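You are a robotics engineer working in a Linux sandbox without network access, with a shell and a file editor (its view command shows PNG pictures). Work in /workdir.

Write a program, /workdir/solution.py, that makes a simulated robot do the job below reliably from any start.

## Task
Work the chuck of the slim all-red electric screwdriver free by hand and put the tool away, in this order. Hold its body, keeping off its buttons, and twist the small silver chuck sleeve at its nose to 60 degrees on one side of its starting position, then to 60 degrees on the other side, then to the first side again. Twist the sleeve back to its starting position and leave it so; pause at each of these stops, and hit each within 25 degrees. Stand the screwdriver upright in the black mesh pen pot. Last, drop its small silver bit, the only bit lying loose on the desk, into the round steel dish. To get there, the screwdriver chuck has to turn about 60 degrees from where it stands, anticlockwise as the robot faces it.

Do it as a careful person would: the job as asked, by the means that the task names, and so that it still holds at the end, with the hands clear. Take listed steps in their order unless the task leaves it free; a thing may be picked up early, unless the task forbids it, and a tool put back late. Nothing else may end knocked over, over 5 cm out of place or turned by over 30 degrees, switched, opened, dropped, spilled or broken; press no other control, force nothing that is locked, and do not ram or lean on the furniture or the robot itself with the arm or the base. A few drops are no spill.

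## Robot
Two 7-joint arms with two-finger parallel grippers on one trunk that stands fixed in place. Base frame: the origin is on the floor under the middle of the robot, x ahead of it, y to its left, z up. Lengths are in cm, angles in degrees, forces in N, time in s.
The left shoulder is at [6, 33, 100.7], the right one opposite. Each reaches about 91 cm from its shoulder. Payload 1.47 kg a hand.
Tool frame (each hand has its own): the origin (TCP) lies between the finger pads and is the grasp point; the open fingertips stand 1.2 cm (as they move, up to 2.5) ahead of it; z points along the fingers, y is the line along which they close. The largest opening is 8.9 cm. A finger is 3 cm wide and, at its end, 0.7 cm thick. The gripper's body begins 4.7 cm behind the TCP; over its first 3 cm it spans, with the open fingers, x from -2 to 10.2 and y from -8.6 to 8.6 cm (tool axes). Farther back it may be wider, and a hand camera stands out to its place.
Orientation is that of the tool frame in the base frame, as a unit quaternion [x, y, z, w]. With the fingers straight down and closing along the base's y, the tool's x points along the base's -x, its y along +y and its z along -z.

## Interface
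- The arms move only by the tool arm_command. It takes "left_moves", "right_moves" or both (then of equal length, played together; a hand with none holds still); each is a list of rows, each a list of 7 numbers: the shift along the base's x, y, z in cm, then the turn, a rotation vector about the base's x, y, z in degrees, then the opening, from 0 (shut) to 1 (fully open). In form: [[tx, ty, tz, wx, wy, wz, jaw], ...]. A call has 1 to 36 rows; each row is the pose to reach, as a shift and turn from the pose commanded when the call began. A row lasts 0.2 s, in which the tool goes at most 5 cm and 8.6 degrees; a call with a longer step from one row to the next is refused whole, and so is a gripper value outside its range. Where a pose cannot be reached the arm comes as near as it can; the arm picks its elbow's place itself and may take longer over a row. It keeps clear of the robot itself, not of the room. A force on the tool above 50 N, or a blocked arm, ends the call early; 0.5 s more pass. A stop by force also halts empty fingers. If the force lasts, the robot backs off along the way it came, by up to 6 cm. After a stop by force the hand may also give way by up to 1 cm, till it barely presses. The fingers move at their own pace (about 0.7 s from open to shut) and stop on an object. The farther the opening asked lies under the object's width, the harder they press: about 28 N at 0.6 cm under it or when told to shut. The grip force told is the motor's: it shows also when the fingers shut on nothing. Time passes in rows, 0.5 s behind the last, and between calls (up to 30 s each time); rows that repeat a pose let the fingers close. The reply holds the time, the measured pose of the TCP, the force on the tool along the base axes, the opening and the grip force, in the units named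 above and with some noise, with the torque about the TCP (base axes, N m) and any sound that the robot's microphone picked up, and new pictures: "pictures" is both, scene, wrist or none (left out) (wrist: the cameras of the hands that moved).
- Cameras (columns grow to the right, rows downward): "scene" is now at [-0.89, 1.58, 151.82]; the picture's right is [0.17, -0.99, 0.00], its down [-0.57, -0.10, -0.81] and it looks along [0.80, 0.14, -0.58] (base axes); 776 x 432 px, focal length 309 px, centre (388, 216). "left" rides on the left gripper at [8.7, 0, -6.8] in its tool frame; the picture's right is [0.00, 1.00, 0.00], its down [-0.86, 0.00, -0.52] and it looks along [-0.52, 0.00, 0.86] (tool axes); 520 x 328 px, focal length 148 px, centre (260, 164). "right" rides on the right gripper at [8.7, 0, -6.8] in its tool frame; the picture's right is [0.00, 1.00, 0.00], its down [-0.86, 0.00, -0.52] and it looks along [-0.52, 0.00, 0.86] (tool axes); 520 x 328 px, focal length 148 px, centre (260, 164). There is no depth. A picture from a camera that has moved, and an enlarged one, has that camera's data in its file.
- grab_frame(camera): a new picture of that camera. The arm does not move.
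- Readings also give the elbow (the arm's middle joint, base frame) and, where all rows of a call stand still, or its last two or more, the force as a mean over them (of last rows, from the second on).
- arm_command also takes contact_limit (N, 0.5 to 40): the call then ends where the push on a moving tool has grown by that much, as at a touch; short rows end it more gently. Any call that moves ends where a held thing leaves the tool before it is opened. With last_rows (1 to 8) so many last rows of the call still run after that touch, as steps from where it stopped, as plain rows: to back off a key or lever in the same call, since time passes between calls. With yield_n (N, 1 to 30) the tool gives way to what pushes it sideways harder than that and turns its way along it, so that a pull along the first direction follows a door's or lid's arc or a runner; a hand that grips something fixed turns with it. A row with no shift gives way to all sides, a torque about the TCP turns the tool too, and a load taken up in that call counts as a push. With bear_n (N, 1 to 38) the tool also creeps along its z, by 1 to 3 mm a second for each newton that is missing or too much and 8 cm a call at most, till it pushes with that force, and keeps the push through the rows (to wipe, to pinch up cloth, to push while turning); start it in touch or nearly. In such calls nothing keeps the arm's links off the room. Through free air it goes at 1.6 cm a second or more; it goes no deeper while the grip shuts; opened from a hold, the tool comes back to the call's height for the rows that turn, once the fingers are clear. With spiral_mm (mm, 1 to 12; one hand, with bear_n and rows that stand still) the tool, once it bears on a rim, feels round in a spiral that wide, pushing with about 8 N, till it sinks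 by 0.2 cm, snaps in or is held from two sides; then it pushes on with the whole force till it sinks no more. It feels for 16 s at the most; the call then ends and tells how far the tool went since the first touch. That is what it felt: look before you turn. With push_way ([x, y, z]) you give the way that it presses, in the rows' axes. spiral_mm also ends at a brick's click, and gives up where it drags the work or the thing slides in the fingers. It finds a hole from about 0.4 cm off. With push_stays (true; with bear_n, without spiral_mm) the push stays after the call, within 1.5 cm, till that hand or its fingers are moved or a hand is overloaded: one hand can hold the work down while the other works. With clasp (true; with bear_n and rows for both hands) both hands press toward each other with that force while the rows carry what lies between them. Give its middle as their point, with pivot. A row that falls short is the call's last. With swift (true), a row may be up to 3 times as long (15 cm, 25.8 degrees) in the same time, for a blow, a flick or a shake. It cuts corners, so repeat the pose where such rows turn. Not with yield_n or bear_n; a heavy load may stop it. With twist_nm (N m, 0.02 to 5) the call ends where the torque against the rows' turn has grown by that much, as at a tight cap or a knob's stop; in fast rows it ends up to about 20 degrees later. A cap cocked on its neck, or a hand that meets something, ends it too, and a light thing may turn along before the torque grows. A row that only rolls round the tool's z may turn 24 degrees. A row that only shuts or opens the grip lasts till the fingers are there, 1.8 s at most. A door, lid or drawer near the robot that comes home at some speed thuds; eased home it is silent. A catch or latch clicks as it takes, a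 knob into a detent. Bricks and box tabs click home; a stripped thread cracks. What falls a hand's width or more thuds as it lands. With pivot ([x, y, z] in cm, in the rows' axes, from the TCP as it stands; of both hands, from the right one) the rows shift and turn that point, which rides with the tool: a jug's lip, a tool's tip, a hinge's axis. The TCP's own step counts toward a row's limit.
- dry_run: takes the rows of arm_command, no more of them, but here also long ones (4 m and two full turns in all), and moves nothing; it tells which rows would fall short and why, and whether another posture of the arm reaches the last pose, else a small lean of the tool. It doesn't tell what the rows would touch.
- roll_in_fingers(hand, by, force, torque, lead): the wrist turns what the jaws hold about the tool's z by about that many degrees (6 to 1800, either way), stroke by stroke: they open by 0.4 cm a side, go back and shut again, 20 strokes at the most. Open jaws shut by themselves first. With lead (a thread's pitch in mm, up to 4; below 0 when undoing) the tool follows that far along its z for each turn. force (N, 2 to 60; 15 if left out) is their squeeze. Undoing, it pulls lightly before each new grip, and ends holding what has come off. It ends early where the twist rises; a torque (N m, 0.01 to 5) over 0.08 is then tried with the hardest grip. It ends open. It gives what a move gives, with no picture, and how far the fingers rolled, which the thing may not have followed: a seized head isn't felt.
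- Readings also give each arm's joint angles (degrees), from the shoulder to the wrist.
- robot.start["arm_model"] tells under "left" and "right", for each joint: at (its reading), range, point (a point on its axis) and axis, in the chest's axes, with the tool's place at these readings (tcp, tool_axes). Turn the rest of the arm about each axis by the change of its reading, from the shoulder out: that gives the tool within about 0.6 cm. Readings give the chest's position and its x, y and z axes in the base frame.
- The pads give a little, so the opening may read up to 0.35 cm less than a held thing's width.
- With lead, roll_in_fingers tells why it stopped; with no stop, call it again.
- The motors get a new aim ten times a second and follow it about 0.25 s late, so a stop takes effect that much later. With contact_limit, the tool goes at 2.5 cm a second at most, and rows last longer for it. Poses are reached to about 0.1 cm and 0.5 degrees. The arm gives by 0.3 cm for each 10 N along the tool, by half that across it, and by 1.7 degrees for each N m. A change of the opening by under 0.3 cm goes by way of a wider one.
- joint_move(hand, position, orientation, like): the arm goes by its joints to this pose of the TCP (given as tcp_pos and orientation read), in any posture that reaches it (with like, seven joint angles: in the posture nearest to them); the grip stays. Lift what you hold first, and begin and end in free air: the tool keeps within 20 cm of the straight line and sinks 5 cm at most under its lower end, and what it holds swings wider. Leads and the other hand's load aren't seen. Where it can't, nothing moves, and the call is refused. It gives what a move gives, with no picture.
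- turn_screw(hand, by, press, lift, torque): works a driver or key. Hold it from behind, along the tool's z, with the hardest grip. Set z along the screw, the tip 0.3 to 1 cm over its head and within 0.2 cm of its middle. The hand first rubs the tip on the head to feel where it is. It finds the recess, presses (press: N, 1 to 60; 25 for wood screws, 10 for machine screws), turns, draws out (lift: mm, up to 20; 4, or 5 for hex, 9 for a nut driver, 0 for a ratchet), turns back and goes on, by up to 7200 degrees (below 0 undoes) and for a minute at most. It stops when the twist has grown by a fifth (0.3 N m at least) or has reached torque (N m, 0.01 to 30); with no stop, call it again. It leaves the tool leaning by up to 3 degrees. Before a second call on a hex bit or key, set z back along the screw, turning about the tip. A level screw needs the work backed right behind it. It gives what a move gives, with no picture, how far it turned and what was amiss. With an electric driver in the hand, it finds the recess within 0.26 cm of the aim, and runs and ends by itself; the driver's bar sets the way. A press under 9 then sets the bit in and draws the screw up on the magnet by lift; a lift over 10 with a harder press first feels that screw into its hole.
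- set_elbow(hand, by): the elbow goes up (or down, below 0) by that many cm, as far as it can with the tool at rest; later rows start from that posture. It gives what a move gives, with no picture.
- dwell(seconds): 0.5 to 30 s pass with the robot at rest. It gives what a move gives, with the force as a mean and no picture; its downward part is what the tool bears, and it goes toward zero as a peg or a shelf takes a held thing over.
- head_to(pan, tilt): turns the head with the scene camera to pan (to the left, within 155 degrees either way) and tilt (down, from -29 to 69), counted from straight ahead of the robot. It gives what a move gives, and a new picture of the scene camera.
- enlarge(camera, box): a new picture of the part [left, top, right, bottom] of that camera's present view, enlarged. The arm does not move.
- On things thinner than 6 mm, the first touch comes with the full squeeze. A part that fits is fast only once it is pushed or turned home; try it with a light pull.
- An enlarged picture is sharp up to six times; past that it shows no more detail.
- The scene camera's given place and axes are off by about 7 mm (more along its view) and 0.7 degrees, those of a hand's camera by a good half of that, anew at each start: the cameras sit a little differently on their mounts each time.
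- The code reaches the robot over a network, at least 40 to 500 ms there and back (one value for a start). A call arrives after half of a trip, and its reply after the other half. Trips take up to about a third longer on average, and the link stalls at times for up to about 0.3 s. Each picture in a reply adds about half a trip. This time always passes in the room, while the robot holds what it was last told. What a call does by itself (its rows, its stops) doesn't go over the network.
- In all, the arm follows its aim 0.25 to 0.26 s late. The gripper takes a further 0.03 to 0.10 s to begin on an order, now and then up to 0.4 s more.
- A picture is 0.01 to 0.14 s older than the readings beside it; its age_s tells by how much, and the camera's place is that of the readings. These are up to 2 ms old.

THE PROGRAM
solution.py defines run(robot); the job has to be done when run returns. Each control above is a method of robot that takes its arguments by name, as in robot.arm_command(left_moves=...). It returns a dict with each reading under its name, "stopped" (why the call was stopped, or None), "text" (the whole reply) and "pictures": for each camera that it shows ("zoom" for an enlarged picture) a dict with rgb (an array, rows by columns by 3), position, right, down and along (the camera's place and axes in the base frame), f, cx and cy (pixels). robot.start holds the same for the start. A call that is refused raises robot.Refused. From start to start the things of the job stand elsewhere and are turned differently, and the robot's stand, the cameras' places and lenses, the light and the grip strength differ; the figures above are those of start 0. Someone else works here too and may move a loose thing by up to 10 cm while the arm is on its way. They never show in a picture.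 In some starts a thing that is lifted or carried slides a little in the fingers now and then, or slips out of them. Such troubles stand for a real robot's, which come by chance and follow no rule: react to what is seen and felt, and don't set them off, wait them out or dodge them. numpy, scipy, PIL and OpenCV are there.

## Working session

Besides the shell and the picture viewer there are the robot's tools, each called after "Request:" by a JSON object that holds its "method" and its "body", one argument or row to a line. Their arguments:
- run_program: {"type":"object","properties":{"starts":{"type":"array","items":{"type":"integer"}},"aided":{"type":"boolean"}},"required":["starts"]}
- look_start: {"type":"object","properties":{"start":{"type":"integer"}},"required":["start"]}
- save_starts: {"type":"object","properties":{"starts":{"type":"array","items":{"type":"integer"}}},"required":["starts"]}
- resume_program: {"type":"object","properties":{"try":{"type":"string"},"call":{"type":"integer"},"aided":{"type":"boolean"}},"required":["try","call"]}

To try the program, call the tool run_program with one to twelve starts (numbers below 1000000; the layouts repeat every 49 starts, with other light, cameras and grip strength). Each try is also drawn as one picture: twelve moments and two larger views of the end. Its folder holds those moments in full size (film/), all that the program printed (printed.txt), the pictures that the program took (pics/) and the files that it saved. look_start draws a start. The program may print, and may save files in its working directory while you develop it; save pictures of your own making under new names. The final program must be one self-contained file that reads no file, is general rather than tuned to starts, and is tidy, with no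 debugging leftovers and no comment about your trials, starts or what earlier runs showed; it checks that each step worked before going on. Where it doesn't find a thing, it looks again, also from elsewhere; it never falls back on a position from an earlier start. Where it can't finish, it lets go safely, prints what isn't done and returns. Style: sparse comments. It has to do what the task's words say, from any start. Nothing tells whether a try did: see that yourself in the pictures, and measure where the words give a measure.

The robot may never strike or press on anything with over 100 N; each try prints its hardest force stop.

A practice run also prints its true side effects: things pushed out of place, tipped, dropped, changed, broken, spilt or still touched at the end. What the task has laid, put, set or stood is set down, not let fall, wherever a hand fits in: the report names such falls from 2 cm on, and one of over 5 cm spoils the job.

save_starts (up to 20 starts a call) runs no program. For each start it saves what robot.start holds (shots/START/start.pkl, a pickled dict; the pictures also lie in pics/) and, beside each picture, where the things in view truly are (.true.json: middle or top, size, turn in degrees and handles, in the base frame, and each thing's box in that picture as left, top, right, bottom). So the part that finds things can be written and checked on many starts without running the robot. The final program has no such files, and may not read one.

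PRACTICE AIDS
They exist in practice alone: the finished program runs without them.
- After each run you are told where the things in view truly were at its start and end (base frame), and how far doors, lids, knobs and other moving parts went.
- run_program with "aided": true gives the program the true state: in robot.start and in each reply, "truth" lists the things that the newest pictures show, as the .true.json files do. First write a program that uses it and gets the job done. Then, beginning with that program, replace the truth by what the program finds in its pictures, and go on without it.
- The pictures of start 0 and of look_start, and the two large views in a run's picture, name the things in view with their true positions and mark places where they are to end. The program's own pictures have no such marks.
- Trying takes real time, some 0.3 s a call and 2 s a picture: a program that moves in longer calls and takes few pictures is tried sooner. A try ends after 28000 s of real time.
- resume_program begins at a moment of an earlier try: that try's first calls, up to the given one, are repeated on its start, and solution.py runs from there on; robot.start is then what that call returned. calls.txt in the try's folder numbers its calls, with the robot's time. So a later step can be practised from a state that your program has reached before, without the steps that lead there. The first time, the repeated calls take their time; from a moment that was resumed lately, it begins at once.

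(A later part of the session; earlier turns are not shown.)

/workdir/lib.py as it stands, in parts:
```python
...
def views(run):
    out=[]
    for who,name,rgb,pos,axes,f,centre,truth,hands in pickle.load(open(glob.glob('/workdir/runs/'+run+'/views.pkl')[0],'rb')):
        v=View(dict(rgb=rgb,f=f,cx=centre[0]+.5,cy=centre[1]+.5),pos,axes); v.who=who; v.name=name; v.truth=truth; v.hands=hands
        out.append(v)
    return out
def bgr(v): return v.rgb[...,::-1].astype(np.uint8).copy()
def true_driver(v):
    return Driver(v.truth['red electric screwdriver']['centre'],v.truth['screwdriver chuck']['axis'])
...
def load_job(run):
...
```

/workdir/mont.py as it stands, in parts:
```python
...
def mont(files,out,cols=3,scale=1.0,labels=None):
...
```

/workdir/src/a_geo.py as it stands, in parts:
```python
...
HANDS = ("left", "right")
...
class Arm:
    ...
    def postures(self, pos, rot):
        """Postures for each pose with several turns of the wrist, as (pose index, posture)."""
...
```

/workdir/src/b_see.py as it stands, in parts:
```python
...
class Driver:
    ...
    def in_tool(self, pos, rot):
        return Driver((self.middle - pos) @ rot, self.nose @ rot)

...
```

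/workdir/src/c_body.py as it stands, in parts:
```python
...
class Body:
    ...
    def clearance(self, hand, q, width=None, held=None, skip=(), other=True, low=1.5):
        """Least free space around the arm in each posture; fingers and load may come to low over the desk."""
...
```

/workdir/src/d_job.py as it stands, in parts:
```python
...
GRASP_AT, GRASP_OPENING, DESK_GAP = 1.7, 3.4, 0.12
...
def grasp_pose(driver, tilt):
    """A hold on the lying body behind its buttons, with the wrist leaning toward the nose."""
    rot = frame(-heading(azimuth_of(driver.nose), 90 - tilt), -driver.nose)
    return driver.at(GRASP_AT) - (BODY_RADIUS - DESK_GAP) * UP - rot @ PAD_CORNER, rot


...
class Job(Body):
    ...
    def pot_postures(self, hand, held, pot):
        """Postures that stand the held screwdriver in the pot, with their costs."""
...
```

```bash
cd /workdir && sed -n 1,400p src/d_job.py
```

```text
VESSELS = {"pot": (pot_score, POT_RADIUS, POT_HEIGHT), "dish": (dish_score, DISH_RADIUS, DISH_HEIGHT)}
PAD_CORNER = np.array([-1.5, 0, 2.48])
GRASP_AT, GRASP_OPENING, DESK_GAP = 1.7, 3.4, 0.12
CHUCK_DEPTH = 0.75
BIT_OPENING = 1.8
HEAD_ERROR = 3.5


def grasp_pose(driver, tilt):
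    """A hold on the lying body behind its buttons, with the wrist leaning toward the nose."""
    rot = frame(-heading(azimuth_of(driver.nose), 90 - tilt), -driver.nose)
    return driver.at(GRASP_AT) - (BODY_RADIUS - DESK_GAP) * UP - rot @ PAD_CORNER, rot


def holding_poses(held, driver, count):
    """Tool poses all round the axis that put the held screwdriver at this pose."""
    base = frame(driver.nose, driver.across()[0]) @ frame(held.nose, held.across()[0]).T
    turns = np.array([turn(driver.nose, a) @ base for a in np.linspace(0, 360, count, endpoint=False)])
    return driver.middle - turns @ held.middle, turns


def chuck_point(driver):
    """Where the TCP stands when the fingertips hold the sleeve."""
    return driver.at(CHUCK_END - CHUCK_DEPTH + tip_length(CHUCK_WIDTH))


class Job(Body):
    def __init__(self, robot):
        super().__init__(robot)
        self.holder = None
        self.last_seen = self.desk * UP + 55 * heading(azimuth_of(self.scene.axes[2]))
        self.grid = Grid((-20, -110), (110, 110), 0.5)
        self.room = None
        self.stops = list(STOPS)
        self.chuck_angle = 0.0
        self.last_nose = np.zeros(3)
        self.bit_place = None

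    # Finding things

    def search(self, what, find, near):
        """Calls find with a camera at ever more places until it gives something."""
        if not self.scene.sees(near, 60):
            self.face(near)
        spots = sorted((self.desk * UP + 56 * heading(a) for a in range(-90, 91, 30)), key=lambda s: np.linalg.norm(s - near))
        found = find("scene")
        for spot in [near, *spots]:
            if found is None:
                self.face(spot)
                found = find("scene")
            if found is None:
                hand = next((h for h in self.nearest_hands(spot) if h != self.holder and self.hover(h, spot, 27)), None)
                if hand:
                    found = find(hand)
                    self.park(hand)
        if found is None:
            raise Setback(f"the {what} was not found")
        return found

    def see_vessel(self, name, camera, near, reach):
        score, radius, height = VESSELS[name]
        place = np.array([*near[:2], self.desk])
        for span, step, enough in ((reach, 0.6, 0.25), (1.8, 0.3, 0.42)):
            outline = np.vstack([place + (radius + span + 2) * circle(12) + z * UP for z in (0, height)])
            places = Grid.around(place, span, step).points(self.desk).reshape(-1, 3)
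            place, value = find_round(self.look(camera, outline if span < 20 else None), score, places)
            if value < enough:
                return None
        known = self.obstacles.get(name)
        if known is None or camera != "scene" or np.linalg.norm(place - known[0]) > HEAD_ERROR:
            self.obstacles[name] = (place, radius + 0.3, height)
        return self.obstacles[name][0]

    def find_vessel(self, name):
        near = self.obstacles[name][0] if name in self.obstacles else self.last_seen
        return self.search(name, lambda camera: self.see_vessel(name, camera, near, 60), near)

    def check_vessels(self, hand=None):
        """Notes if the pot or the dish has been moved, as far as the head or that hand can see."""
        for name in VESSELS:
            place = self.obstacles[name][0]
            close = hand and np.linalg.norm((place - self.pose(hand)[0])[:2]) < 30 and self.camera(hand).sees(place, 20)
            if not close or self.see_vessel(name, hand, place, 13) is None:
                self.see_vessel(name, "scene", place, 13)

    def see_driver(self, camera):
        driver, _ = find_lying_driver(self.look(camera), self.desk)
        if driver is None:
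            return None
        driver, plain = find_lying_driver(self.look(camera, driver.box(-9, 9, 4)), self.desk, self.last_nose)
        if plain < 0.2:
            return None
        self.last_seen, self.last_nose = driver.middle - BODY_RADIUS * UP, driver.nose
        return driver

    def find_driver(self):
        return self.search("screwdriver", self.see_driver, self.last_seen)

    def map_desk(self, driver):
        """Notes how much bare desk there is around each point."""
        bare = bare_desk(self.look("scene"), self.grid, self.desk, self.last_seen)
        points = self.grid.points(driver.middle[2])
        along = np.clip((points - driver.middle) @ driver.nose, -BODY_END, CHUCK_END)
        closed = ndimage.binary_closing(bare, np.ones((11, 11), bool))
        bare |= closed & (np.linalg.norm(points - driver.at(along), axis=-1) < 4)
        labels, _ = ndimage.label(~bare)
        bare |= np.bincount(labels.ravel())[labels] * self.grid.step ** 2 < 14
        self.room = ndimage.distance_transform_edt(bare) * self.grid.step

    def survey(self):
        for hand in HANDS:
            self.calibrate(hand)
        for hand in HANDS:
            self.park(hand)
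        driver = self.find_driver()
        self.face(self.last_seen)
        self.map_desk(driver)
        for name in VESSELS:
            self.find_vessel(name)

    # Taking the screwdriver up

    def pot_postures(self, hand, held, pot):
        """Postures that stand the held screwdriver in the pot, with their costs."""
        arm = self.arms[hand]
        pos, rot = holding_poses(held, Driver(pot + (POT_FLOOR + BODY_END) * UP, UP), 18)
        index, low = arm.postures(pos, rot)
        if not len(low):
            return low, np.empty(0)
        short = pos[index] + (POT_HEIGHT + 2) * UP - 3.5 * unit(rot[index, :, 2] * [1, 1, 0])
        high, good = arm.solve(short, rot[index], low, steps=25, settle=False)
        room = self.clearance(hand, low, 2 * BODY_RADIUS, held, skip=("pot",), other=False, low=0.0)
        cost = self.effort(hand, low, low) + self.effort(hand, high, high)
        good &= (room > -1.0) & (np.abs(high - low).max(1) < 50)
        return high[good], cost[good]

    def plan_grasp(self, driver):
        """The hand, its tilt and its posture for a hold from which the pot can be reached."""
        plans = []
        for tilt in (35, 42, 29):
            pos, rot = grasp_pose(driver, tilt)
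            for hand in HANDS:
                _, q = self.arms[hand].postures(pos, rot)
                _, pot_costs = self.pot_postures(hand, driver.in_tool(pos, rot), self.obstacles["pot"][0])
                if len(q) and len(pot_costs):
                    room = self.clearance(hand, q, GRASP_OPENING, other=False, low=-1.5)
                    cost = self.effort(hand, q) + pot_costs.min() + 0.3 * abs(tilt - 35) + np.clip(1.5 - room, 0, None)
                    plans += [(c, hand, tilt, posture) for c, posture, r in zip(cost, q, room) if r > 0.2]
        return sorted(plans, key=lambda plan: plan[0])

    def go_over(self, driver):
        """Brings a hand over the screwdriver; the hand and its tilt."""
        for _, hand, tilt, q in self.plan_grasp(driver)[:6]:
            pos, rot = grasp_pose(driver, tilt)
            self.park(OTHER[hand])
            above, good = self.arms[hand].solve(pos + 12 * UP, rot, q, steps=25, settle=False)
            if good[0] and self.travel(hand, above[0]):
                return hand, tilt
        raise Setback("the screwdriver is out of reach")

    def see_tail(self, hand, driver):
        return fit_lying(self.look(hand, driver.box(-BODY_END, 1, 2.2)), TAIL_PART, driver)

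    def pick_driver(self):
        driver = self.find_driver()
        for _ in range(5):
            hand, tilt = self.go_over(driver)
            self.grip(hand, FULL_OPENING)
            seen = self.see_driver(hand)
            if seen is None:
                self.park(hand)
                driver = self.find_driver()
                continue
            shift, driver = seen.differs(driver), seen
            self.check_vessels(hand)
            if shift < 5 and self.close_on_driver(hand, driver, tilt):
                return
        raise Setback("the screwdriver could not be taken")

    def close_on_driver(self, hand, driver, tilt):
        self.grip(hand, GRASP_OPENING)
        for height in (3.5, 1.0):
            pos, rot = grasp_pose(driver, tilt)
            stopped = self.settle(hand, pos + height * UP, rot, within=0.15, **({} if height > 2 else {"touch": 4, "step": 0.5}))
            seen = None if stopped else self.see_tail(hand, driver)
            if seen is None or seen.differs(driver) > (1.5 if height > 2 else 0.6):
                self.nudge(hand, 8 * UP)
                return False
            driver = seen
        pos, rot = grasp_pose(driver, tilt)
        self.line(hand, pos + 0.8 * UP, rot)
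        touched = self.line(hand, pos - 1.2 * UP, rot, step=0.15, touch=3)
        here, facing = self.pose(hand)
        level = (here + facing @ PAD_CORNER)[2]
        self.note("touch level", level, "seen", driver.middle[2] - BODY_RADIUS)
        if not touched:
            self.nudge(hand, 8 * UP)
            return False
        self.desk = level
        driver = Driver([*driver.middle[:2], level + BODY_RADIUS], driver.nose)
        self.nudge(hand, DESK_GAP * UP)
        if not 1.3 < self.grip(hand, 0) < 2.1:
            self.grip(hand, GRASP_OPENING)
            self.nudge(hand, 8 * UP)
            return False
        held = driver.in_tool(*self.pose(hand))
        self.holder, self.held[hand] = hand, Driver(held.middle * [1, 0, 1], held.nose * [1, 0, 1])
        self.last_nose = np.zeros(3)
        self.nudge(hand, 3 * UP, step=0.7)
        self.check_hold()
        return True

    def carried(self):
        return self.held[self.holder].in_room(*self.pose(self.holder))

    def check_hold(self):
        """Makes sure that the screwdriver is still in the fingers, and notes how it sits there."""
        hand, guess = self.holder, self.carried()
        if self.width(hand) < 1.2:
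            raise Setback("the screwdriver slipped out")
        side = self.pose(hand)[1][:, 1]
        deep = np.cross(side, guess.nose)
        sight = (self.look(hand, guess.box(-BODY_END, 1, 3)), TAIL_PART)
        seen = fit_driver([sight], guess, np.array([guess.nose, 0.1 * deep, 0.2 * side]), np.array([deep, 0.2 * side]), reach=3)
        if seen is None:
            raise Setback("the screwdriver doesn't show in the fingers")
        if seen.differs(guess) > 0.5:
            self.note("HOLD MOVED", seen.differs(guess), seen.in_tool(*self.pose(hand)).__dict__)
            self.held[hand] = seen.in_tool(*self.pose(hand))

    # Twisting the chuck

    def station_plans(self, driver):
        """Pairs of postures in which one hand holds the screwdriver so and the other can twist it."""
        holder, twister = self.holder, OTHER[self.holder]
        _, q = self.arms[holder].postures(*holding_poses(self.held[holder], driver, 12))
        turns = np.array([turn(driver.nose, a) @ frame(-driver.nose, driver.across()[0]) for a in range(0, 360, 30)])
        index, p = self.arms[twister].postures(np.tile(chuck_point(driver), (12, 1)), turns)
        if not len(q) or not len(p):
            return []
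        back, good = self.arms[twister].solve(np.tile(chuck_point(driver) + 6 * driver.nose, (len(p), 1)), turns[index], p, 20, False)
        rolled = p[:, None] + np.outer([-65, -30, 0, 30, 65], np.eye(7)[6])
        good &= self.arms[twister].slack(rolled).min(1) > 8
        room_q = self.clearance(holder, q, other=False, low=-1.0)
        room_p = self.clearance(twister, rolled.reshape(-1, 7), 3.0, other=False).reshape(len(p), -1).min(1)
        mine, radii, kinds = self.arms[holder].balls(q, self.width(holder))
        theirs, sizes, _ = self.arms[twister].balls(rolled.reshape(-1, 7), 3.0)
        plans = []
        for i in np.flatnonzero(room_q > 2):
            room = np.minimum(ball_gap(theirs, sizes, mine[i][None], radii).reshape(len(p), -1).min(1), room_p)
            cost = self.effort(twister, p) + self.effort(holder, q[i:i + 1]) + 0.6 * np.clip(4 - room, 0, None)
            plans += [(cost[k], q[i], back[k]) for k in np.flatnonzero(good & (room > 1.5))]
        return plans

    def go_to_station(self):
        """Holds the screwdriver nose up, low over bare desk, and brings the other hand over it."""
        holder, twister = self.holder, OTHER[self.holder]
        spots, room = self.grid.points(self.desk)[::10, ::10].reshape(-1, 3), self.room[::10, ::10].ravel()
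        pot, shoulder = self.obstacles["pot"][0], self.arms[twister].shoulder
        far = np.max([np.linalg.norm((spots - arm.shoulder)[:, :2], axis=1) for arm in self.arms.values()], 0)
        gap = np.min([pillar_gap(spots, *thing) for thing in self.obstacles.values()], 0)
        costs = (0.03 * np.linalg.norm(spots - pot, axis=1) + 0.03 * np.linalg.norm(spots - self.last_seen, axis=1)
                 + 0.3 * np.clip(12 - room, 0, None) + 0.2 * np.clip(12 - gap, 0, None) + 0.15 * np.clip(far - 64, 0, None))
        order = [k for k in np.argsort(costs) if room[k] > 2.5 and gap[k] > 4][:10]
        for lean in (0, 25, 45, 60):
            plans = []
            for k in order:
                nose = heading(azimuth_of(shoulder - spots[k]), 90 - lean)
                driver = Driver(spots[k] + (1 + BODY_RADIUS * np.sin(np.radians(lean))) * UP + BODY_END * nose, nose)
                plans += [(cost + costs[k], *postures) for cost, *postures in self.station_plans(driver)]
            for cost, q, back in sorted(plans, key=lambda plan: plan[0])[:4]:
                if self.travel(holder, q):
                    self.note("station", lean, cost, q, back)
                    self.check_hold()
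                    self.grip(twister, 4.0)
                    if self.travel(twister, back):
                        return
        raise Setback("there is no place where both hands reach the screwdriver")

    def see_chuck(self, middle):
        """Measures the held screwdriver with both hands' cameras."""
        holder, twister, guess = self.holder, OTHER[self.holder], self.carried()
        sights = []
        for roll in (-45, 45):
            self.line(twister, chuck_point(guess) + 3.5 * guess.nose, frame(-guess.nose, turn(guess.nose, roll) @ middle), swing=8)
            sights.append((self.look(twister, guess.box(-3, CHUCK_END, 2.5)), WHOLE))
        sights.append((self.look(holder, guess.box(-BODY_END, 1, 2.5)), TAIL_PART))
        driver = fit_driver(sights, guess, np.eye(3), guess.across())
        if driver is None:
            raise Setback("the chuck doesn't show")
        self.held[holder] = driver.in_tool(*self.pose(holder))
        return driver

    def twist_chuck(self):
        self.go_to_station()
        holder, twister = self.holder, OTHER[self.holder]
        middle = self.pose(twister)[1][:, 0]
        driver = self.see_chuck(middle)
        rot = frame(-driver.nose, turn(driver.nose, self.chuck_angle) @ middle)
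        self.grip(twister, 2.2)
        self.settle(twister, chuck_point(driver) + 1.5 * driver.nose, rot, swing=8)
        if self.settle(twister, chuck_point(driver), rot, within=0.06, step=0.3, touch=3):
            raise Setback("the fingers met something beside the chuck")
        if not CHUCK_WIDTH - 0.45 < self.grip(twister, 0) < CHUCK_WIDTH + 0.2:
            raise Setback("the fingers missed the chuck")
        while self.stops:
            self.roll_to(self.stops[0])
            self.wait(2.0)
            self.stops.pop(0)
        self.grip(twister, 3.0)
        self.nudge(twister, 6 * driver.nose)
        self.park(twister)

    def roll_to(self, angle):
        twister = OTHER[self.holder]
        pos, before = self.pose(twister)
        axis, by = -before[:, 2], angle - self.chuck_angle
        count = int(abs(by) / 6) + 1
        rows = [[0.0] * 3 + (axis * by * (i + 1) / count).tolist() + [0.0] for i in range(count)]
        reply = self.call("arm_command", **{twister + "_moves": rows})
        self.chuck_angle += turn_between(before, self.pose(twister)[1]) @ axis
        if reply["stopped"] or self.width(twister) < CHUCK_WIDTH - 0.45 or self.width(self.holder) < 1.2:
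            raise Setback("the hold was lost while twisting")

    # Putting the screwdriver away

    def go_over_pot(self):
        """Carries the screwdriver to just short of the pot and finds its rim; where the pot stands."""
        hand = self.holder
        self.check_vessels()
        pot = self.obstacles["pot"][0]
        for _ in range(4):
            q, cost = self.pot_postures(hand, self.held[hand], pot)
            if not len(q) or not any(self.travel(hand, q[k]) for k in np.argsort(cost + self.effort(hand, q))[:4]):
                raise Setback("the pot is out of reach")
            self.check_hold()
            seen = self.see_vessel("pot", hand, pot, 13)
            if seen is not None and np.linalg.norm(seen - pot) < 4:
                return seen
            pot = self.find_vessel("pot") if seen is None else seen
        raise Setback("the pot doesn't show under the hand")

    def stand_in_pot(self):
        hand = self.holder
        pot = self.go_over_pot()
        for _ in range(3):
            held = self.held[hand]
            rot = frame(UP, self.pose(hand)[1][:, 1]) @ frame(held.nose, np.eye(3)[1]).T
            pos = pot + (POT_FLOOR + BODY_END) * UP + 1.2 * unit(rot[:, 2] * [1, 1, 0]) - rot @ held.middle
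            self.line(hand, pos + (POT_HEIGHT + 0.7) * UP, rot, step=1.5)
            self.check_hold()
            before, pot = pot, self.see_vessel("pot", hand, pot, 3)
            if pot is None:
                raise Setback("the pot is no longer under the hand")
            if np.linalg.norm(pot - before) < 0.8 and held is self.held[hand]:
                break
        stopped = self.line(hand, pos + 1.0 * UP, rot, step=0.5, touch=4) or self.line(hand, pos - 0.8 * UP, rot, step=0.15, touch=3)
        self.note("lowered", stopped, self.pose(hand)[0] - pos, self.force(hand))
        if self.pose(hand)[0][2] > pos[2] + 1.2:
            raise Setback("the screwdriver met something on its way into the pot")
        self.grip(hand, 2.6)
        self.holder, self.held[hand] = None, None
        self.nudge(hand, 2 * UP - 7 * rot[:, 2], step=0.8)
        self.last_seen = pot
        if not self.stands_in_pot(hand):
            raise Setback("the screwdriver doesn't stand in the pot")
        self.park(hand)

    def stands_in_pot(self, camera):
        """Whether red shows just above the pot's rim and again higher up."""
        pot = self.obstacles["pot"][0]
        view = self.look(camera, np.vstack([pot + 8 * circle(8) + z * UP for z in (5, 19)]))
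        red = red_mask(view).astype(np.float32)
        for height, radius in ((POT_HEIGHT + 1, 3.6), (POT_HEIGHT + 4.5, 6.0)):
            disc = pot + height * UP + np.multiply.outer(np.linspace(0, radius, 12), circle(48))
            if (view.sample(red, disc) * view.sees(disc)).sum() < 3:
                return False
        self.obstacles["screwdriver"] = (pot, 7.0, CHUCK_END + BODY_END + POT_FLOOR)
        return True

    def work_screwdriver(self):
        while "screwdriver" not in self.obstacles:
            if self.holder is None:
                self.pick_driver()
            elif self.stops:
                self.twist_chuck()
            else:
                self.stand_in_pot()

    # The bit

    def see_bit(self, camera, reaches=(16, 70)):
        """The bit lying on the desk, as its middle and direction, or None."""
        near = self.last_seen if self.bit_place is None else self.bit_place
        by_bare_desk = ndimage.distance_transform_edt(self.room < 2) * self.grid.step < 7
        for reach in reaches:
            grid = Grid.around(near, reach, 0.1 if reach < 30 else 0.16)
            view = self.look(camera, near + 1.2 * reach * circle(8) if reach < 30 else None)
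```

```bash
cd /workdir && sed -n 400,530p src/d_job.py; ls runs | tail -20
```

```text
            view = self.look(camera, near + 1.2 * reach * circle(8) if reach < 30 else None)
            points = grid.points(self.desk)
            allowed = self.grid.lookup(by_bare_desk.astype(np.float32), points) > 0.5
            for name in VESSELS:
                allowed &= pillar_gap(points, *self.obstacles[name]) > -0.5
            for score, point, _ in find_bits(view, grid, self.desk, allowed, 6):
                found = score > 0.06 and measure_bit(self.look(camera, point + 5 * circle(8)), point, self.desk, 1.5)
                if found:
                    self.bit_place = found[0]
                    return found
        return None

    def dish_poses(self):
        """Poses with the fingers down, over the dish's floor."""
        dish = self.obstacles["dish"][0]
        spots = np.vstack([dish, dish + 2.5 * unit(-dish * [1, 1, 0])]) + (DISH_HEIGHT + 5.5) * UP
        return [(spot, frame(-UP, heading(a))) for spot in spots for a in range(0, 360, 30)]

    def go_over_bit(self, point, way):
        """Brings a hand over the bit that reaches the dish as well; which one."""
        rots = np.array([frame(-UP, sign * way) for sign in (1, -1)])
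        pos = np.tile([*point[:2], self.desk + tip_length(BIT_OPENING)], (2, 1))
        plans = []
        for hand, arm in self.arms.items():
            index, low = arm.postures(pos, rots)
            if len(low):
                high, good = arm.solve(pos[index] + 10 * UP, rots[index], low, steps=25, settle=False)
                room = self.clearance(hand, low, BIT_OPENING, other=False, low=-1.5)
                to_dish = len(arm.postures(*zip(*self.dish_poses()))[1])
                cost = self.effort(hand, low) + 2 * np.clip(1.5 - room, 0, None) + (0 if to_dish else 20)
                plans += [(c, hand, q) for c, q in zip(cost[good], high[good])]
        for _, hand, q in sorted(plans, key=lambda plan: plan[0]):
            self.park(OTHER[hand])
            if self.travel(hand, q):
                return hand
        raise Setback("the bit is out of reach")

    def pick_bit(self):
        """Takes the bit; the hand that holds it."""
        self.check_vessels()
        bit = self.search("bit", self.see_bit, self.last_seen if self.bit_place is None else self.bit_place)
        for _ in range(4):
            hand = self.go_over_bit(*bit)
            self.grip(hand, FULL_OPENING)
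            before, bit = bit, self.see_bit(hand, (14,))
            if bit is None:
                break
            self.check_vessels(hand)
            if np.linalg.norm(bit[0] - before[0]) > 4 or abs(bit[1] @ before[1]) < 0.9:
                continue
            point, way = bit
            rot = frame(-UP, way * np.sign(way @ self.pose(hand)[1][:, 0]))
            tips = np.array([*point[:2], self.desk + tip_length(BIT_OPENING)])
            self.grip(hand, BIT_OPENING)
            self.settle(hand, tips + 2.2 * UP, rot, within=0.15, step=1.5)
            if measure_bit(self.look(hand, point + 3.5 * circle(8)), point, self.desk, 0.6) is None:
                self.nudge(hand, 8 * UP)
                continue
            self.line(hand, tips + 0.6 * UP, rot, step=0.5, touch=4)
            touched = self.line(hand, tips - 0.8 * UP, rot, step=0.15, touch=3)
            if touched and self.pose(hand)[0][2] < tips[2] + 0.3:
                # The pads end a little short of the fingertips, so these have to rest on the desk.
                self.nudge(hand, -0.22 * UP)
                self.note("bit grasp", self.pose(hand)[0] - tips, self.force(hand))
                if self.holds_bit(hand, self.grip(hand, 0)):
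                    self.nudge(hand, 7 * UP, step=1.5)
                    if self.holds_bit(hand):
                        return hand
            self.grip(hand, BIT_OPENING)
            self.nudge(hand, 8 * UP)
        raise Setback("the bit could not be taken")

    def holds_bit(self, hand, width=None):
        return 0.2 < (self.width(hand) if width is None else width) < 0.7

    def stow_bit(self):
        hand = next((h for h in HANDS if self.jaw[h] == 0 and self.holds_bit(h)), None) or self.pick_bit()
        for _ in range(4):
            if self.reach(hand, self.dish_poses(), costs=np.repeat([0, 2], 12)) is None:
                raise Setback("the dish is out of reach")
            dish = self.see_vessel("dish", hand, self.obstacles["dish"][0], 13)
            if not self.holds_bit(hand):
                raise Setback("the bit slipped out")
            if dish is None:
                self.find_vessel("dish")
            elif np.linalg.norm((dish - self.pose(hand)[0])[:2]) < 3.2:
                break
        else:
            raise Setback("the dish doesn't show under the hand")
        floor = np.array([*self.pose(hand)[0][:2], self.desk + DISH_FLOOR + tip_length(BIT_WIDTH)])
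        touched = self.line(hand, floor + 0.8 * UP, step=0.5, touch=4) or self.line(hand, floor - 0.6 * UP, step=0.15, touch=3)
        self.note("dish touch", touched, self.pose(hand)[0] - floor, self.width(hand))
        if not self.holds_bit(hand) or not touched or self.pose(hand)[0][2] > floor[2] + 0.7:
            raise Setback("the bit didn't reach the dish's floor")
        self.nudge(hand, 0.15 * UP)
        self.grip(hand, 2.2)
        self.nudge(hand, 8 * UP, step=1.5)
        self.look(hand, floor - 2.5 * UP + 5 * circle(8))
        self.park(hand)

    # Setbacks

    def recover(self):
        """Draws the hands back from the work; what is still held stays held."""
        self.wait(1.0)
        if self.holder and self.width(self.holder) < 1.2:
            self.last_seen = self.carried().middle * [1, 1, 0] + self.desk * UP
            self.look(self.holder), self.look("scene")
            self.held[self.holder], self.holder = None, None
        for hand in HANDS:
            if hand != self.holder and not (self.jaw[hand] == 0 and self.holds_bit(hand) and not self.stops):
                pos, rot = self.pose(hand)
                if self.width(hand) < 3:
                    self.grip(hand, 3.0)
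                if pos[2] < self.desk + 26:
                    self.nudge(hand, 3 * UP - 6 * rot[:, 2], step=1.0)
                self.park(hand)

    def attempt(self, step, tries):
        for _ in range(tries):
            try:
                step()
                return True
            except Setback as setback:
                self.note("SETBACK", setback)
                print(f"Setback: {setback}.")
                self.recover()
        return False
008_start9
009_start0
010_start0
011_start1
012_start1
013_start0
014_start13
014_start2
014_start3
014_start4
014_start47
014_start6
015_start3
016_start3
017_start13
017_start19
017_start21
017_start27
017_start33
017_start4
```

```bash
cd /workdir && cat runs/017_start27/log.txt | cut -c1-220; echo; cat runs/017_start33/log.txt | cut -c1-200 | tail -45; ls runs/017_start33
```

```text
7 t=8 see_driver scene mid [ 1.96 -0.09  0.  ]
11 t=10 see pot scene [ 0.91 -0.86]
13 t=10 see dish scene [ 1.01 -1.43]
13 t=10 DONE survey None cpu 3.21
15 t=10 see_driver scene mid [ 1.19 -1.04  0.  ]
15 t=10 SETBACK the screwdriver is out of reach
20 t=18 see_driver scene mid [ 1.18 -1.04  0.  ]
20 t=18 SETBACK the screwdriver is out of reach
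25 t=22 see_driver scene mid [ 1.19 -1.03  0.  ]
25 t=22 SETBACK the screwdriver is out of reach
30 t=28 END ('red elect', [56.7, 1.4, 75.9], 0) ('pen pot', [52.6, -8.8, 79.9], 0) ('fitted cr', [56.6, 15.0, 75.2], 90) ('steel par', [57.5, 24.8, 77.1], 0)

23 t=26 see_driver left mid [ 0.08 -0.03  0.08]
25 t=26 see pot left [0.09 0.06]
26 t=26 see dish scene None
29 t=30 see_tail mid [ 0.11 -0.03  0.08]
31 t=32 see_tail mid [ 0.12 -0.04  0.08]
33 t=36 touch level 75.0 seen 75.08
37 t=40 hold w=1.80 mid [ 0.1  -0.02  0.03]
37 t=40 picked left
42 t=48 station 25 5.5 [  9.19  15.45   9.6  125.29  75.75  30.39  35.26] [ 38.65   4.98  -0.12 116.21   0.03  33.82  35.81]
43 t=48 hold w=1.80 mid [ 0.06  0.01 -0.06]
51 t=60 see_chuck mid [ 0.06  0.15 -0.05] nose [ 0.   -0.01 -0.  ] chuck [ 0.01  0.02 -0.07]
60 t=72 rolled 60.02 true 59.7 1.8 0.75 [ 1.5 -1.3  0. ]
63 t=79 rolled -60.19 true -60.4 1.8 0.75 [ 2.  -2.  -0.6]
66 t=87 rolled 59.86 true 60.0 1.8 0.75 [ 1.5 -0.8 -1.3]
69 t=92 rolled 0.33 true 0.3 1.8 0.75 [-0.1 -0.2 -0.4]
82 t=107 hold w=1.80 mid [-0.02  0.15  0.18]
84 t=107 see pot left [-0.02  0.37]
86 t=109 hold w=1.80 mid [-0.03  0.14  0.1 ]
88 t=109 see pot left [-0.01  0.28]
90 t=116 lowered True [-0.06 -0.03  0.15] [ 1.5 -0.4 -0.3]
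95 t=127 DONE work_screwdriver None cpu 4.12
97 t=127 see pot scene None
109 t=127 see_bit scene [0.41 0.98 0.01]
115 t=140 see_bit left [-13.34  -9.53   0.01]
116 t=140 see pot left None
118 t=140 see pot scene None
124 t=146 see_bit left None
124 t=146 SETBACK the bit could not be taken
132 t=158 see pot scene None
136 t=158 see_bit scene [0.42 0.98 0.01]
142 t=167 see_bit left [0.22 0.03 0.01]
143 t=167 see pot left None
145 t=167 see pot scene None
154 t=178 bit grasp [-0.05 -0.11  0.02] [-1.9  0.6  3.6]
157 t=184 STOPPED joint_move stopped (left hand): the held thing left the tool; the commanded pose is now the measured one
157 t=184 SETBACK the left arm was stopped: stopped (left hand): the held thing left the tool; the commanded pose is now the measured one
165 t=195 see pot scene None
175 t=195 see_bit scene None
184 t=203 see_bit scene None
194 t=213 see_bit left None
205 t=223 see_bit scene None
210 t=231 see_bit left [  8.65 -60.67  -1.39]
222 t=248 see_bit right None
222 t=248 SETBACK the bit could not be taken
229 t=262 END ('red elect', [67.9, -4.3, 83.6], 90) ('pen pot', [67.4, -3.2, 79.9], 0) ('fitted cr', [62.2, 53.1, 76.6], 90) ('steel par', [63.6, 48.5, 77.1], 0)
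calls.txt
film
film.png
job.pkl
log.txt
pics
printed.txt
solution.py
views.pkl
```

```bash
cd /workdir && cat mont.py; cat > t_x.py <<'E'
exec(open('lib.py').read())
vs=views('017_start33')
ims=[]
for i,v in enumerate(vs):
    if 'see_bit' in v.who: print(i,v.who,v.name,v.truth['fitted cross bit']['centre'], v.pos)
E
python3 t_x.py
```

```text
import sys,cv2,numpy as np
def mont(files,out,cols=3,scale=1.0,labels=None):
    ims=[cv2.imread(f) if isinstance(f,str) else f for f in files]
    ims=[cv2.resize(i,None,fx=scale,fy=scale,interpolation=cv2.INTER_AREA if scale<1 else cv2.INTER_CUBIC) for i in ims]
    h=max(i.shape[0] for i in ims); w=max(i.shape[1] for i in ims)
    rows=(len(ims)+cols-1)//cols
    M=np.zeros((rows*h,cols*w,3),np.uint8)
    for k,i in enumerate(ims):
        r,c=divmod(k,cols); M[r*h:r*h+i.shape[0],c*w:c*w+i.shape[1]]=i
        lab=labels[k] if labels else (files[k][-28:] if isinstance(files[k],str) else str(k))
        cv2.putText(M,str(lab),(c*w+3,r*h+14),cv2.FONT_HERSHEY_SIMPLEX,0.45,(0,255,255),1,cv2.LINE_AA)
    cv2.imwrite(out,M)
if __name__=='__main__':
    mont(sys.argv[4:],sys.argv[1],int(sys.argv[2]),float(sys.argv[3]))
42 ['see_bit', 'see_bit'] scene [56.6, 20.0, 75.2] [ -2.32   2.47 149.63]
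43 ['see_bit', 'see_bit'] scene [56.6, 20.0, 75.2] [ -2.32   2.47 149.63]
44 ['see_bit', 'see_bit'] scene [56.6, 20.0, 75.2] [ -2.32   2.47 149.63]
45 ['see_bit', 'see_bit'] scene [56.6, 20.0, 75.2] [ -2.32   2.47 149.63]
46 ['see_bit', 'see_bit'] scene [56.6, 20.0, 75.2] [ -2.32   2.47 149.63]
47 ['see_bit', 'see_bit'] scene [56.6, 20.0, 75.2] [ -2.32   2.47 149.63]
48 ['see_bit', 'see_bit'] scene [56.6, 20.0, 75.2] [ -2.32   2.47 149.63]
49 ['see_bit', 'see_bit'] scene [56.6, 20.0, 75.2] [ -2.32   2.47 149.63]
50 ['see_bit', 'see_bit'] scene [56.6, 20.0, 75.2] [ -2.32   2.47 149.63]
51 ['see_bit', 'see_bit'] scene [56.6, 20.0, 75.2] [ -2.32   2.47 149.63]
52 ['see_bit', 'see_bit'] left [56.6, 20.0, 75.2] [65.61 21.02 94.5 ]
53 ['see_bit', 'see_bit'] left [56.6, 20.0, 75.2] [65.61 21.02 94.5 ]
59 ['see_bit', 'see_bit'] left [56.6, 20.0, 75.2] [51.5  12.77 94.51]
64 ['see_bit', 'see_bit'] scene [56.6, 20.0, 75.2] [ -2.32   2.47 149.63]
65 ['see_bit', 'see_bit'] scene [56.6, 20.0, 75.2] [ -2.32   2.47 149.63]
66 ['see_bit', 'see_bit'] left [56.6, 20.0, 75.2] [65.56 20.99 94.55]
67 ['see_bit', 'see_bit'] left [56.6, 20.0, 75.2] [65.56 20.99 94.55]
78 ['see_bit', 'see_bit'] scene [62.2, 53.1, 76.6] [ -2.32   2.47 149.63]
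79 ['see_bit', 'see_bit'] scene [62.2, 53.1, 76.6] [ -2.32   2.47 149.63]
80 ['see_bit', 'see_bit'] scene [62.2, 53.1, 76.6] [ -2.32   2.47 149.63]
81 ['see_bit', 'see_bit'] scene [62.2, 53.1, 76.6] [ -2.32   2.47 149.63]
82 ['see_bit', 'see_bit'] scene [62.2, 53.1, 76.6] [ -2.32   2.47 149.63]
83 ['see_bit', 'see_bit'] scene [62.2, 53.1, 76.6] [ -2.32   2.47 149.63]
84 ['see_bit', 'see_bit'] scene [62.2, 53.1, 76.6] [ -2.32   2.47 149.63]
85 ['see_bit', 'see_bit'] scene [62.2, 53.1, 76.6] [ -2.32   2.47 149.63]
86 ['see_bit', 'see_bit'] scene [62.2, 53.1, 76.6] [ -2.35   2.33 149.53]
87 ['see_bit', 'see_bit'] scene [62.2, 53.1, 76.6] [ -2.35   2.33 149.53]
88 ['see_bit', 'see_bit'] scene [62.2, 53.1, 76.6] [ -2.35   2.33 149.53]
89 ['see_bit', 'see_bit'] scene [62.2, 53.1, 76.6] [ -2.35   2.33 149.53]
90 ['see_bit', 'see_bit'] scene [62.2, 53.1, 76.6] [ -2.35   2.33 149.53]
91 ['see_bit', 'see_bit'] scene [62.2, 53.1, 76.6] [ -2.35   2.33 149.53]
92 ['see_bit', 'see_bit'] scene [62.2, 53.1, 76.6] [ -2.35   2.33 149.53]
93 ['see_bit', 'see_bit'] scene [62.2, 53.1, 76.6] [ -2.35   2.33 149.53]
94 ['see_bit', 'see_bit'] left [62.2, 53.1, 76.6] [ 52.2   15.39 109.28]
95 ['see_bit', 'see_bit'] left [62.2, 53.1, 76.6] [ 52.2   15.39 109.28]
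96 ['see_bit', 'see_bit'] left [62.2, 53.1, 76.6] [ 52.2   15.39 109.28]
97 ['see_bit', 'see_bit'] left [62.2, 53.1, 76.6] [ 52.2   15.39 109.28]
98 ['see_bit', 'see_bit'] left [62.2, 53.1, 76.6] [ 52.2   15.39 109.28]
99 ['see_bit', 'see_bit'] left [62.2, 53.1, 76.6] [ 52.2   15.39 109.28]
100 ['see_bit', 'see_bit'] left [62.2, 53.1, 76.6] [ 52.2   15.39 109.28]
101 ['see_bit', 'see_bit'] left [62.2, 53.1, 76.6] [ 52.2   15.39 109.28]
102 ['see_bit', 'see_bit'] scene [62.2, 53.1, 76.6] [ -3.1    3.57 149.22]
103 ['see_bit', 'see_bit'] scene [62.2, 53.1, 76.6] [ -3.1    3.57 149.22]
104 ['see_bit', 'see_bit'] scene [62.2, 53.1, 76.6] [ -3.1    3.57 149.22]
105 ['see_bit', 'see_bit'] scene [62.2, 53.1, 76.6] [ -3.1    3.57 149.22]
106 ['see_bit', 'see_bit'] scene [62.2, 53.1, 76.6] [ -3.1    3.57 149.22]
107 ['see_bit', 'see_bit'] scene [62.2, 53.1, 76.6] [ -3.1    3.57 149.22]
108 ['see_bit', 'see_bit'] scene [62.2, 53.1, 76.6] [ -3.1    3.57 149.22]
109 ['see_bit', 'see_bit'] scene [62.2, 53.1, 76.6] [ -3.1    3.57 149.22]
110 ['see_bit', 'see_bit'] left [62.2, 53.1, 76.6] [ 43.76  23.55 108.99]
111 ['see_bit', 'see_bit'] left [62.2, 53.1, 76.6] [ 43.76  23.55 108.99]
112 ['see_bit', 'see_bit'] left [62.2, 53.1, 76.6] [ 43.76  23.55 108.99]
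113 ['see_bit', 'see_bit'] left [62.2, 53.1, 76.6] [ 43.76  23.55 108.99]
114 ['see_bit', 'see_bit'] right [62.2, 53.1, 76.6] [ 76.5  -13.96  94.33]
115 ['see_bit', 'see_bit'] right [62.2, 53.1, 76.6] [ 76.5  -13.96  94.33]
116 ['see_bit', 'see_bit'] right [62.2, 53.1, 76.6] [ 76.5  -13.96  94.33]
117 ['see_bit', 'see_bit'] right [62.2, 53.1, 76.6] [ 76.5  -13.96  94.33]
118 ['see_bit', 'see_bit'] right [62.2, 53.1, 76.6] [ 76.5  -13.96  94.33]
119 ['see_bit', 'see_bit'] right [62.2, 53.1, 76.6] [ 76.5  -13.96  94.33]
120 ['see_bit', 'see_bit'] right [62.2, 53.1, 76.6] [ 76.5  -13.96  94.33]
```

```bash
cd /workdir && cat > t_x.py <<'E'
exec(open('lib.py').read())
vs=views('017_start33')
ids=[42,52,53,59,66,67,110,113,114]
mont([cv2.resize(bgr(vs[i]),(520,328)) for i in ids],'v/a.png',3,1.0,ids)
E
python3 t_x.py
```

```text
(no output)
```

View /workdir/v/a.png

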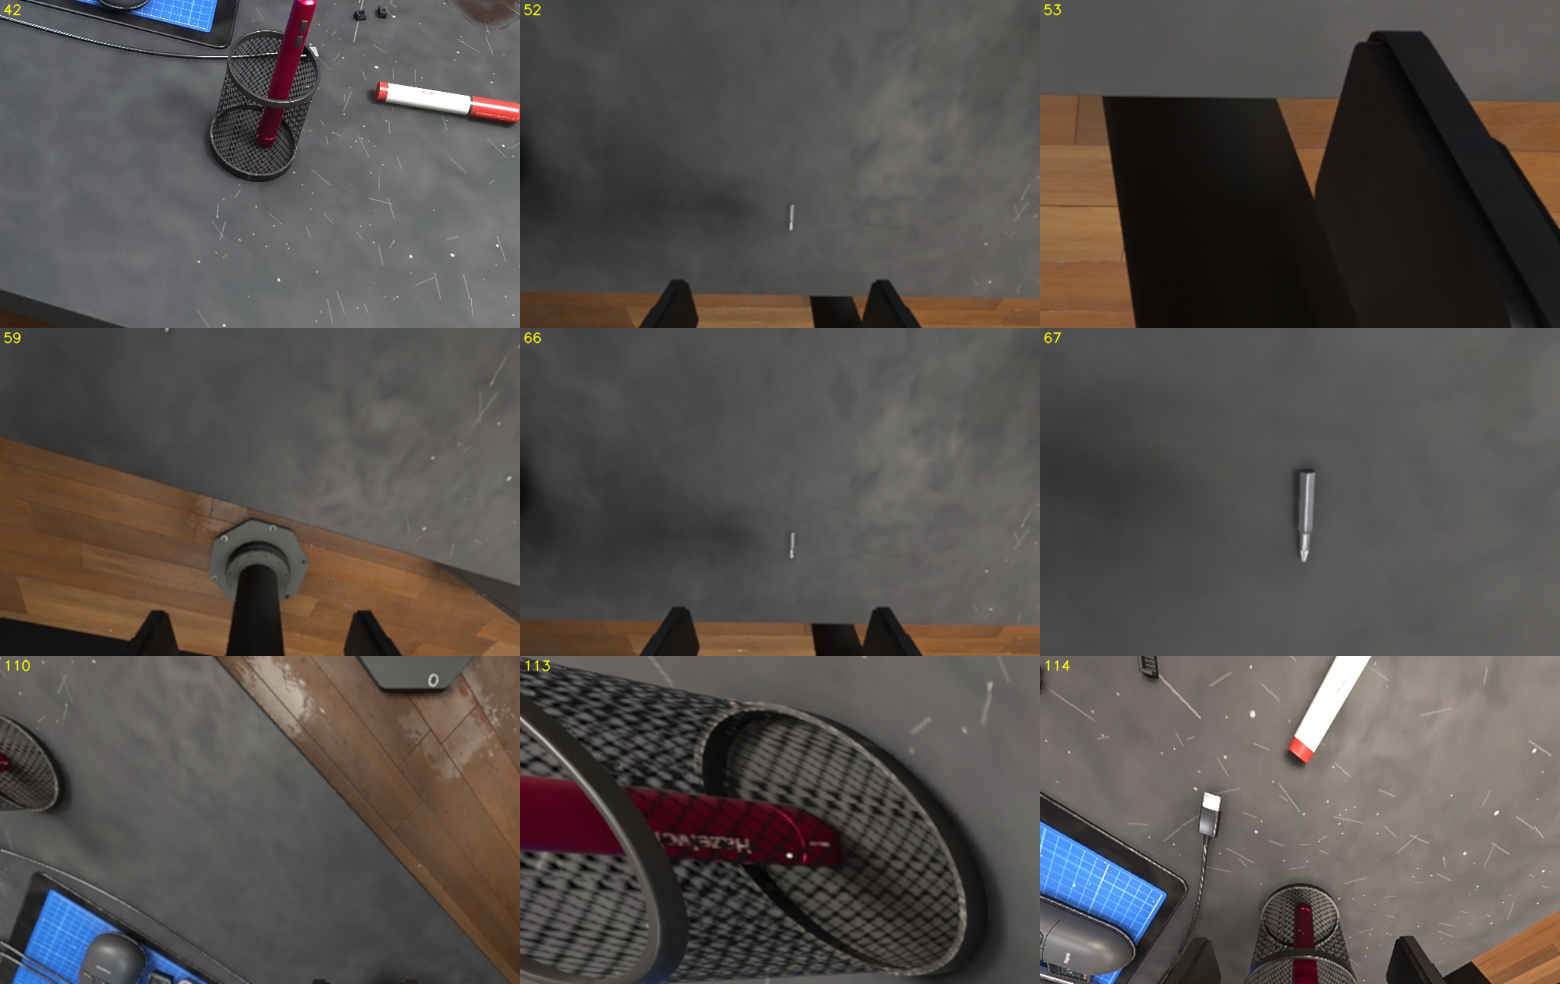

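```bash
cd /workdir && cat > t_x.py <<'E'
exec(open('lib.py').read())
j=load_job('017_start27')
vs=views('017_start27')
d=true_driver(vs[1]); print(d.__dict__, j.obstacles)
for tilt in (35,42,29,20,10,0,-10,-20,-35):
    pos,rot=grasp_pose(d,tilt)
    for hand in HANDS:
        _,q=j.arms[hand].postures(pos,rot)
        _,pc=j.pot_postures(hand,d.in_tool(pos,rot),j.obstacles['pot'][0])
        print(tilt,hand,len(q),len(pc), j.clearance(hand,q,GRASP_OPENING,other=False,low=-1.5) if len(q) else None)
mont([bgr(vs[-1])],'v/a.png',1,1.5)
E
python3 t_x.py; cat tab.py; ls shots | head -3; ls shots/27 shots/27/pics
```

```text
import json,glob,pickle
names={}
for s in range(51):
    th={}
    for f in glob.glob(f'shots/{s}/pics/*.true.json'):
        for t in json.load(open(f))['things']:
            if 'centre' in t: th[t['name']]=t
            names[t['name']]=t
    d=pickle.load(open(f'shots/{s}/start.pkl','rb'))
    def g(n):
        t=th.get(n)
        return f"{t['centre']} {t['yaw']}" if t else None
    print(s,'SD',g('red electric screwdriver'),'POT',g('pen pot'),'DISH',g('steel parts dish'),'BIT',g('fitted cross bit'),d['head pan, tilt'],d['chest position'], d['left_tcp_pos'],d['right_tcp_pos'])
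for n,t in names.items(): print(t)
0
1
10
shots/27:
pics
start.pkl

shots/27/pics:
000_left.json
000_left.png
000_left.true.json
000_right.json
000_right.png
000_right.true.json
000_scene.json
000_scene.png
000_scene.true.jsonTraceback (most recent call last):
  File "/workdir/t_x.py", line 4, in <module>
    d=true_driver(vs[1]); print(d.__dict__, j.obstacles)
  File "<string>", line 13, in true_driver
KeyError: 'screwdriver chuck'
```

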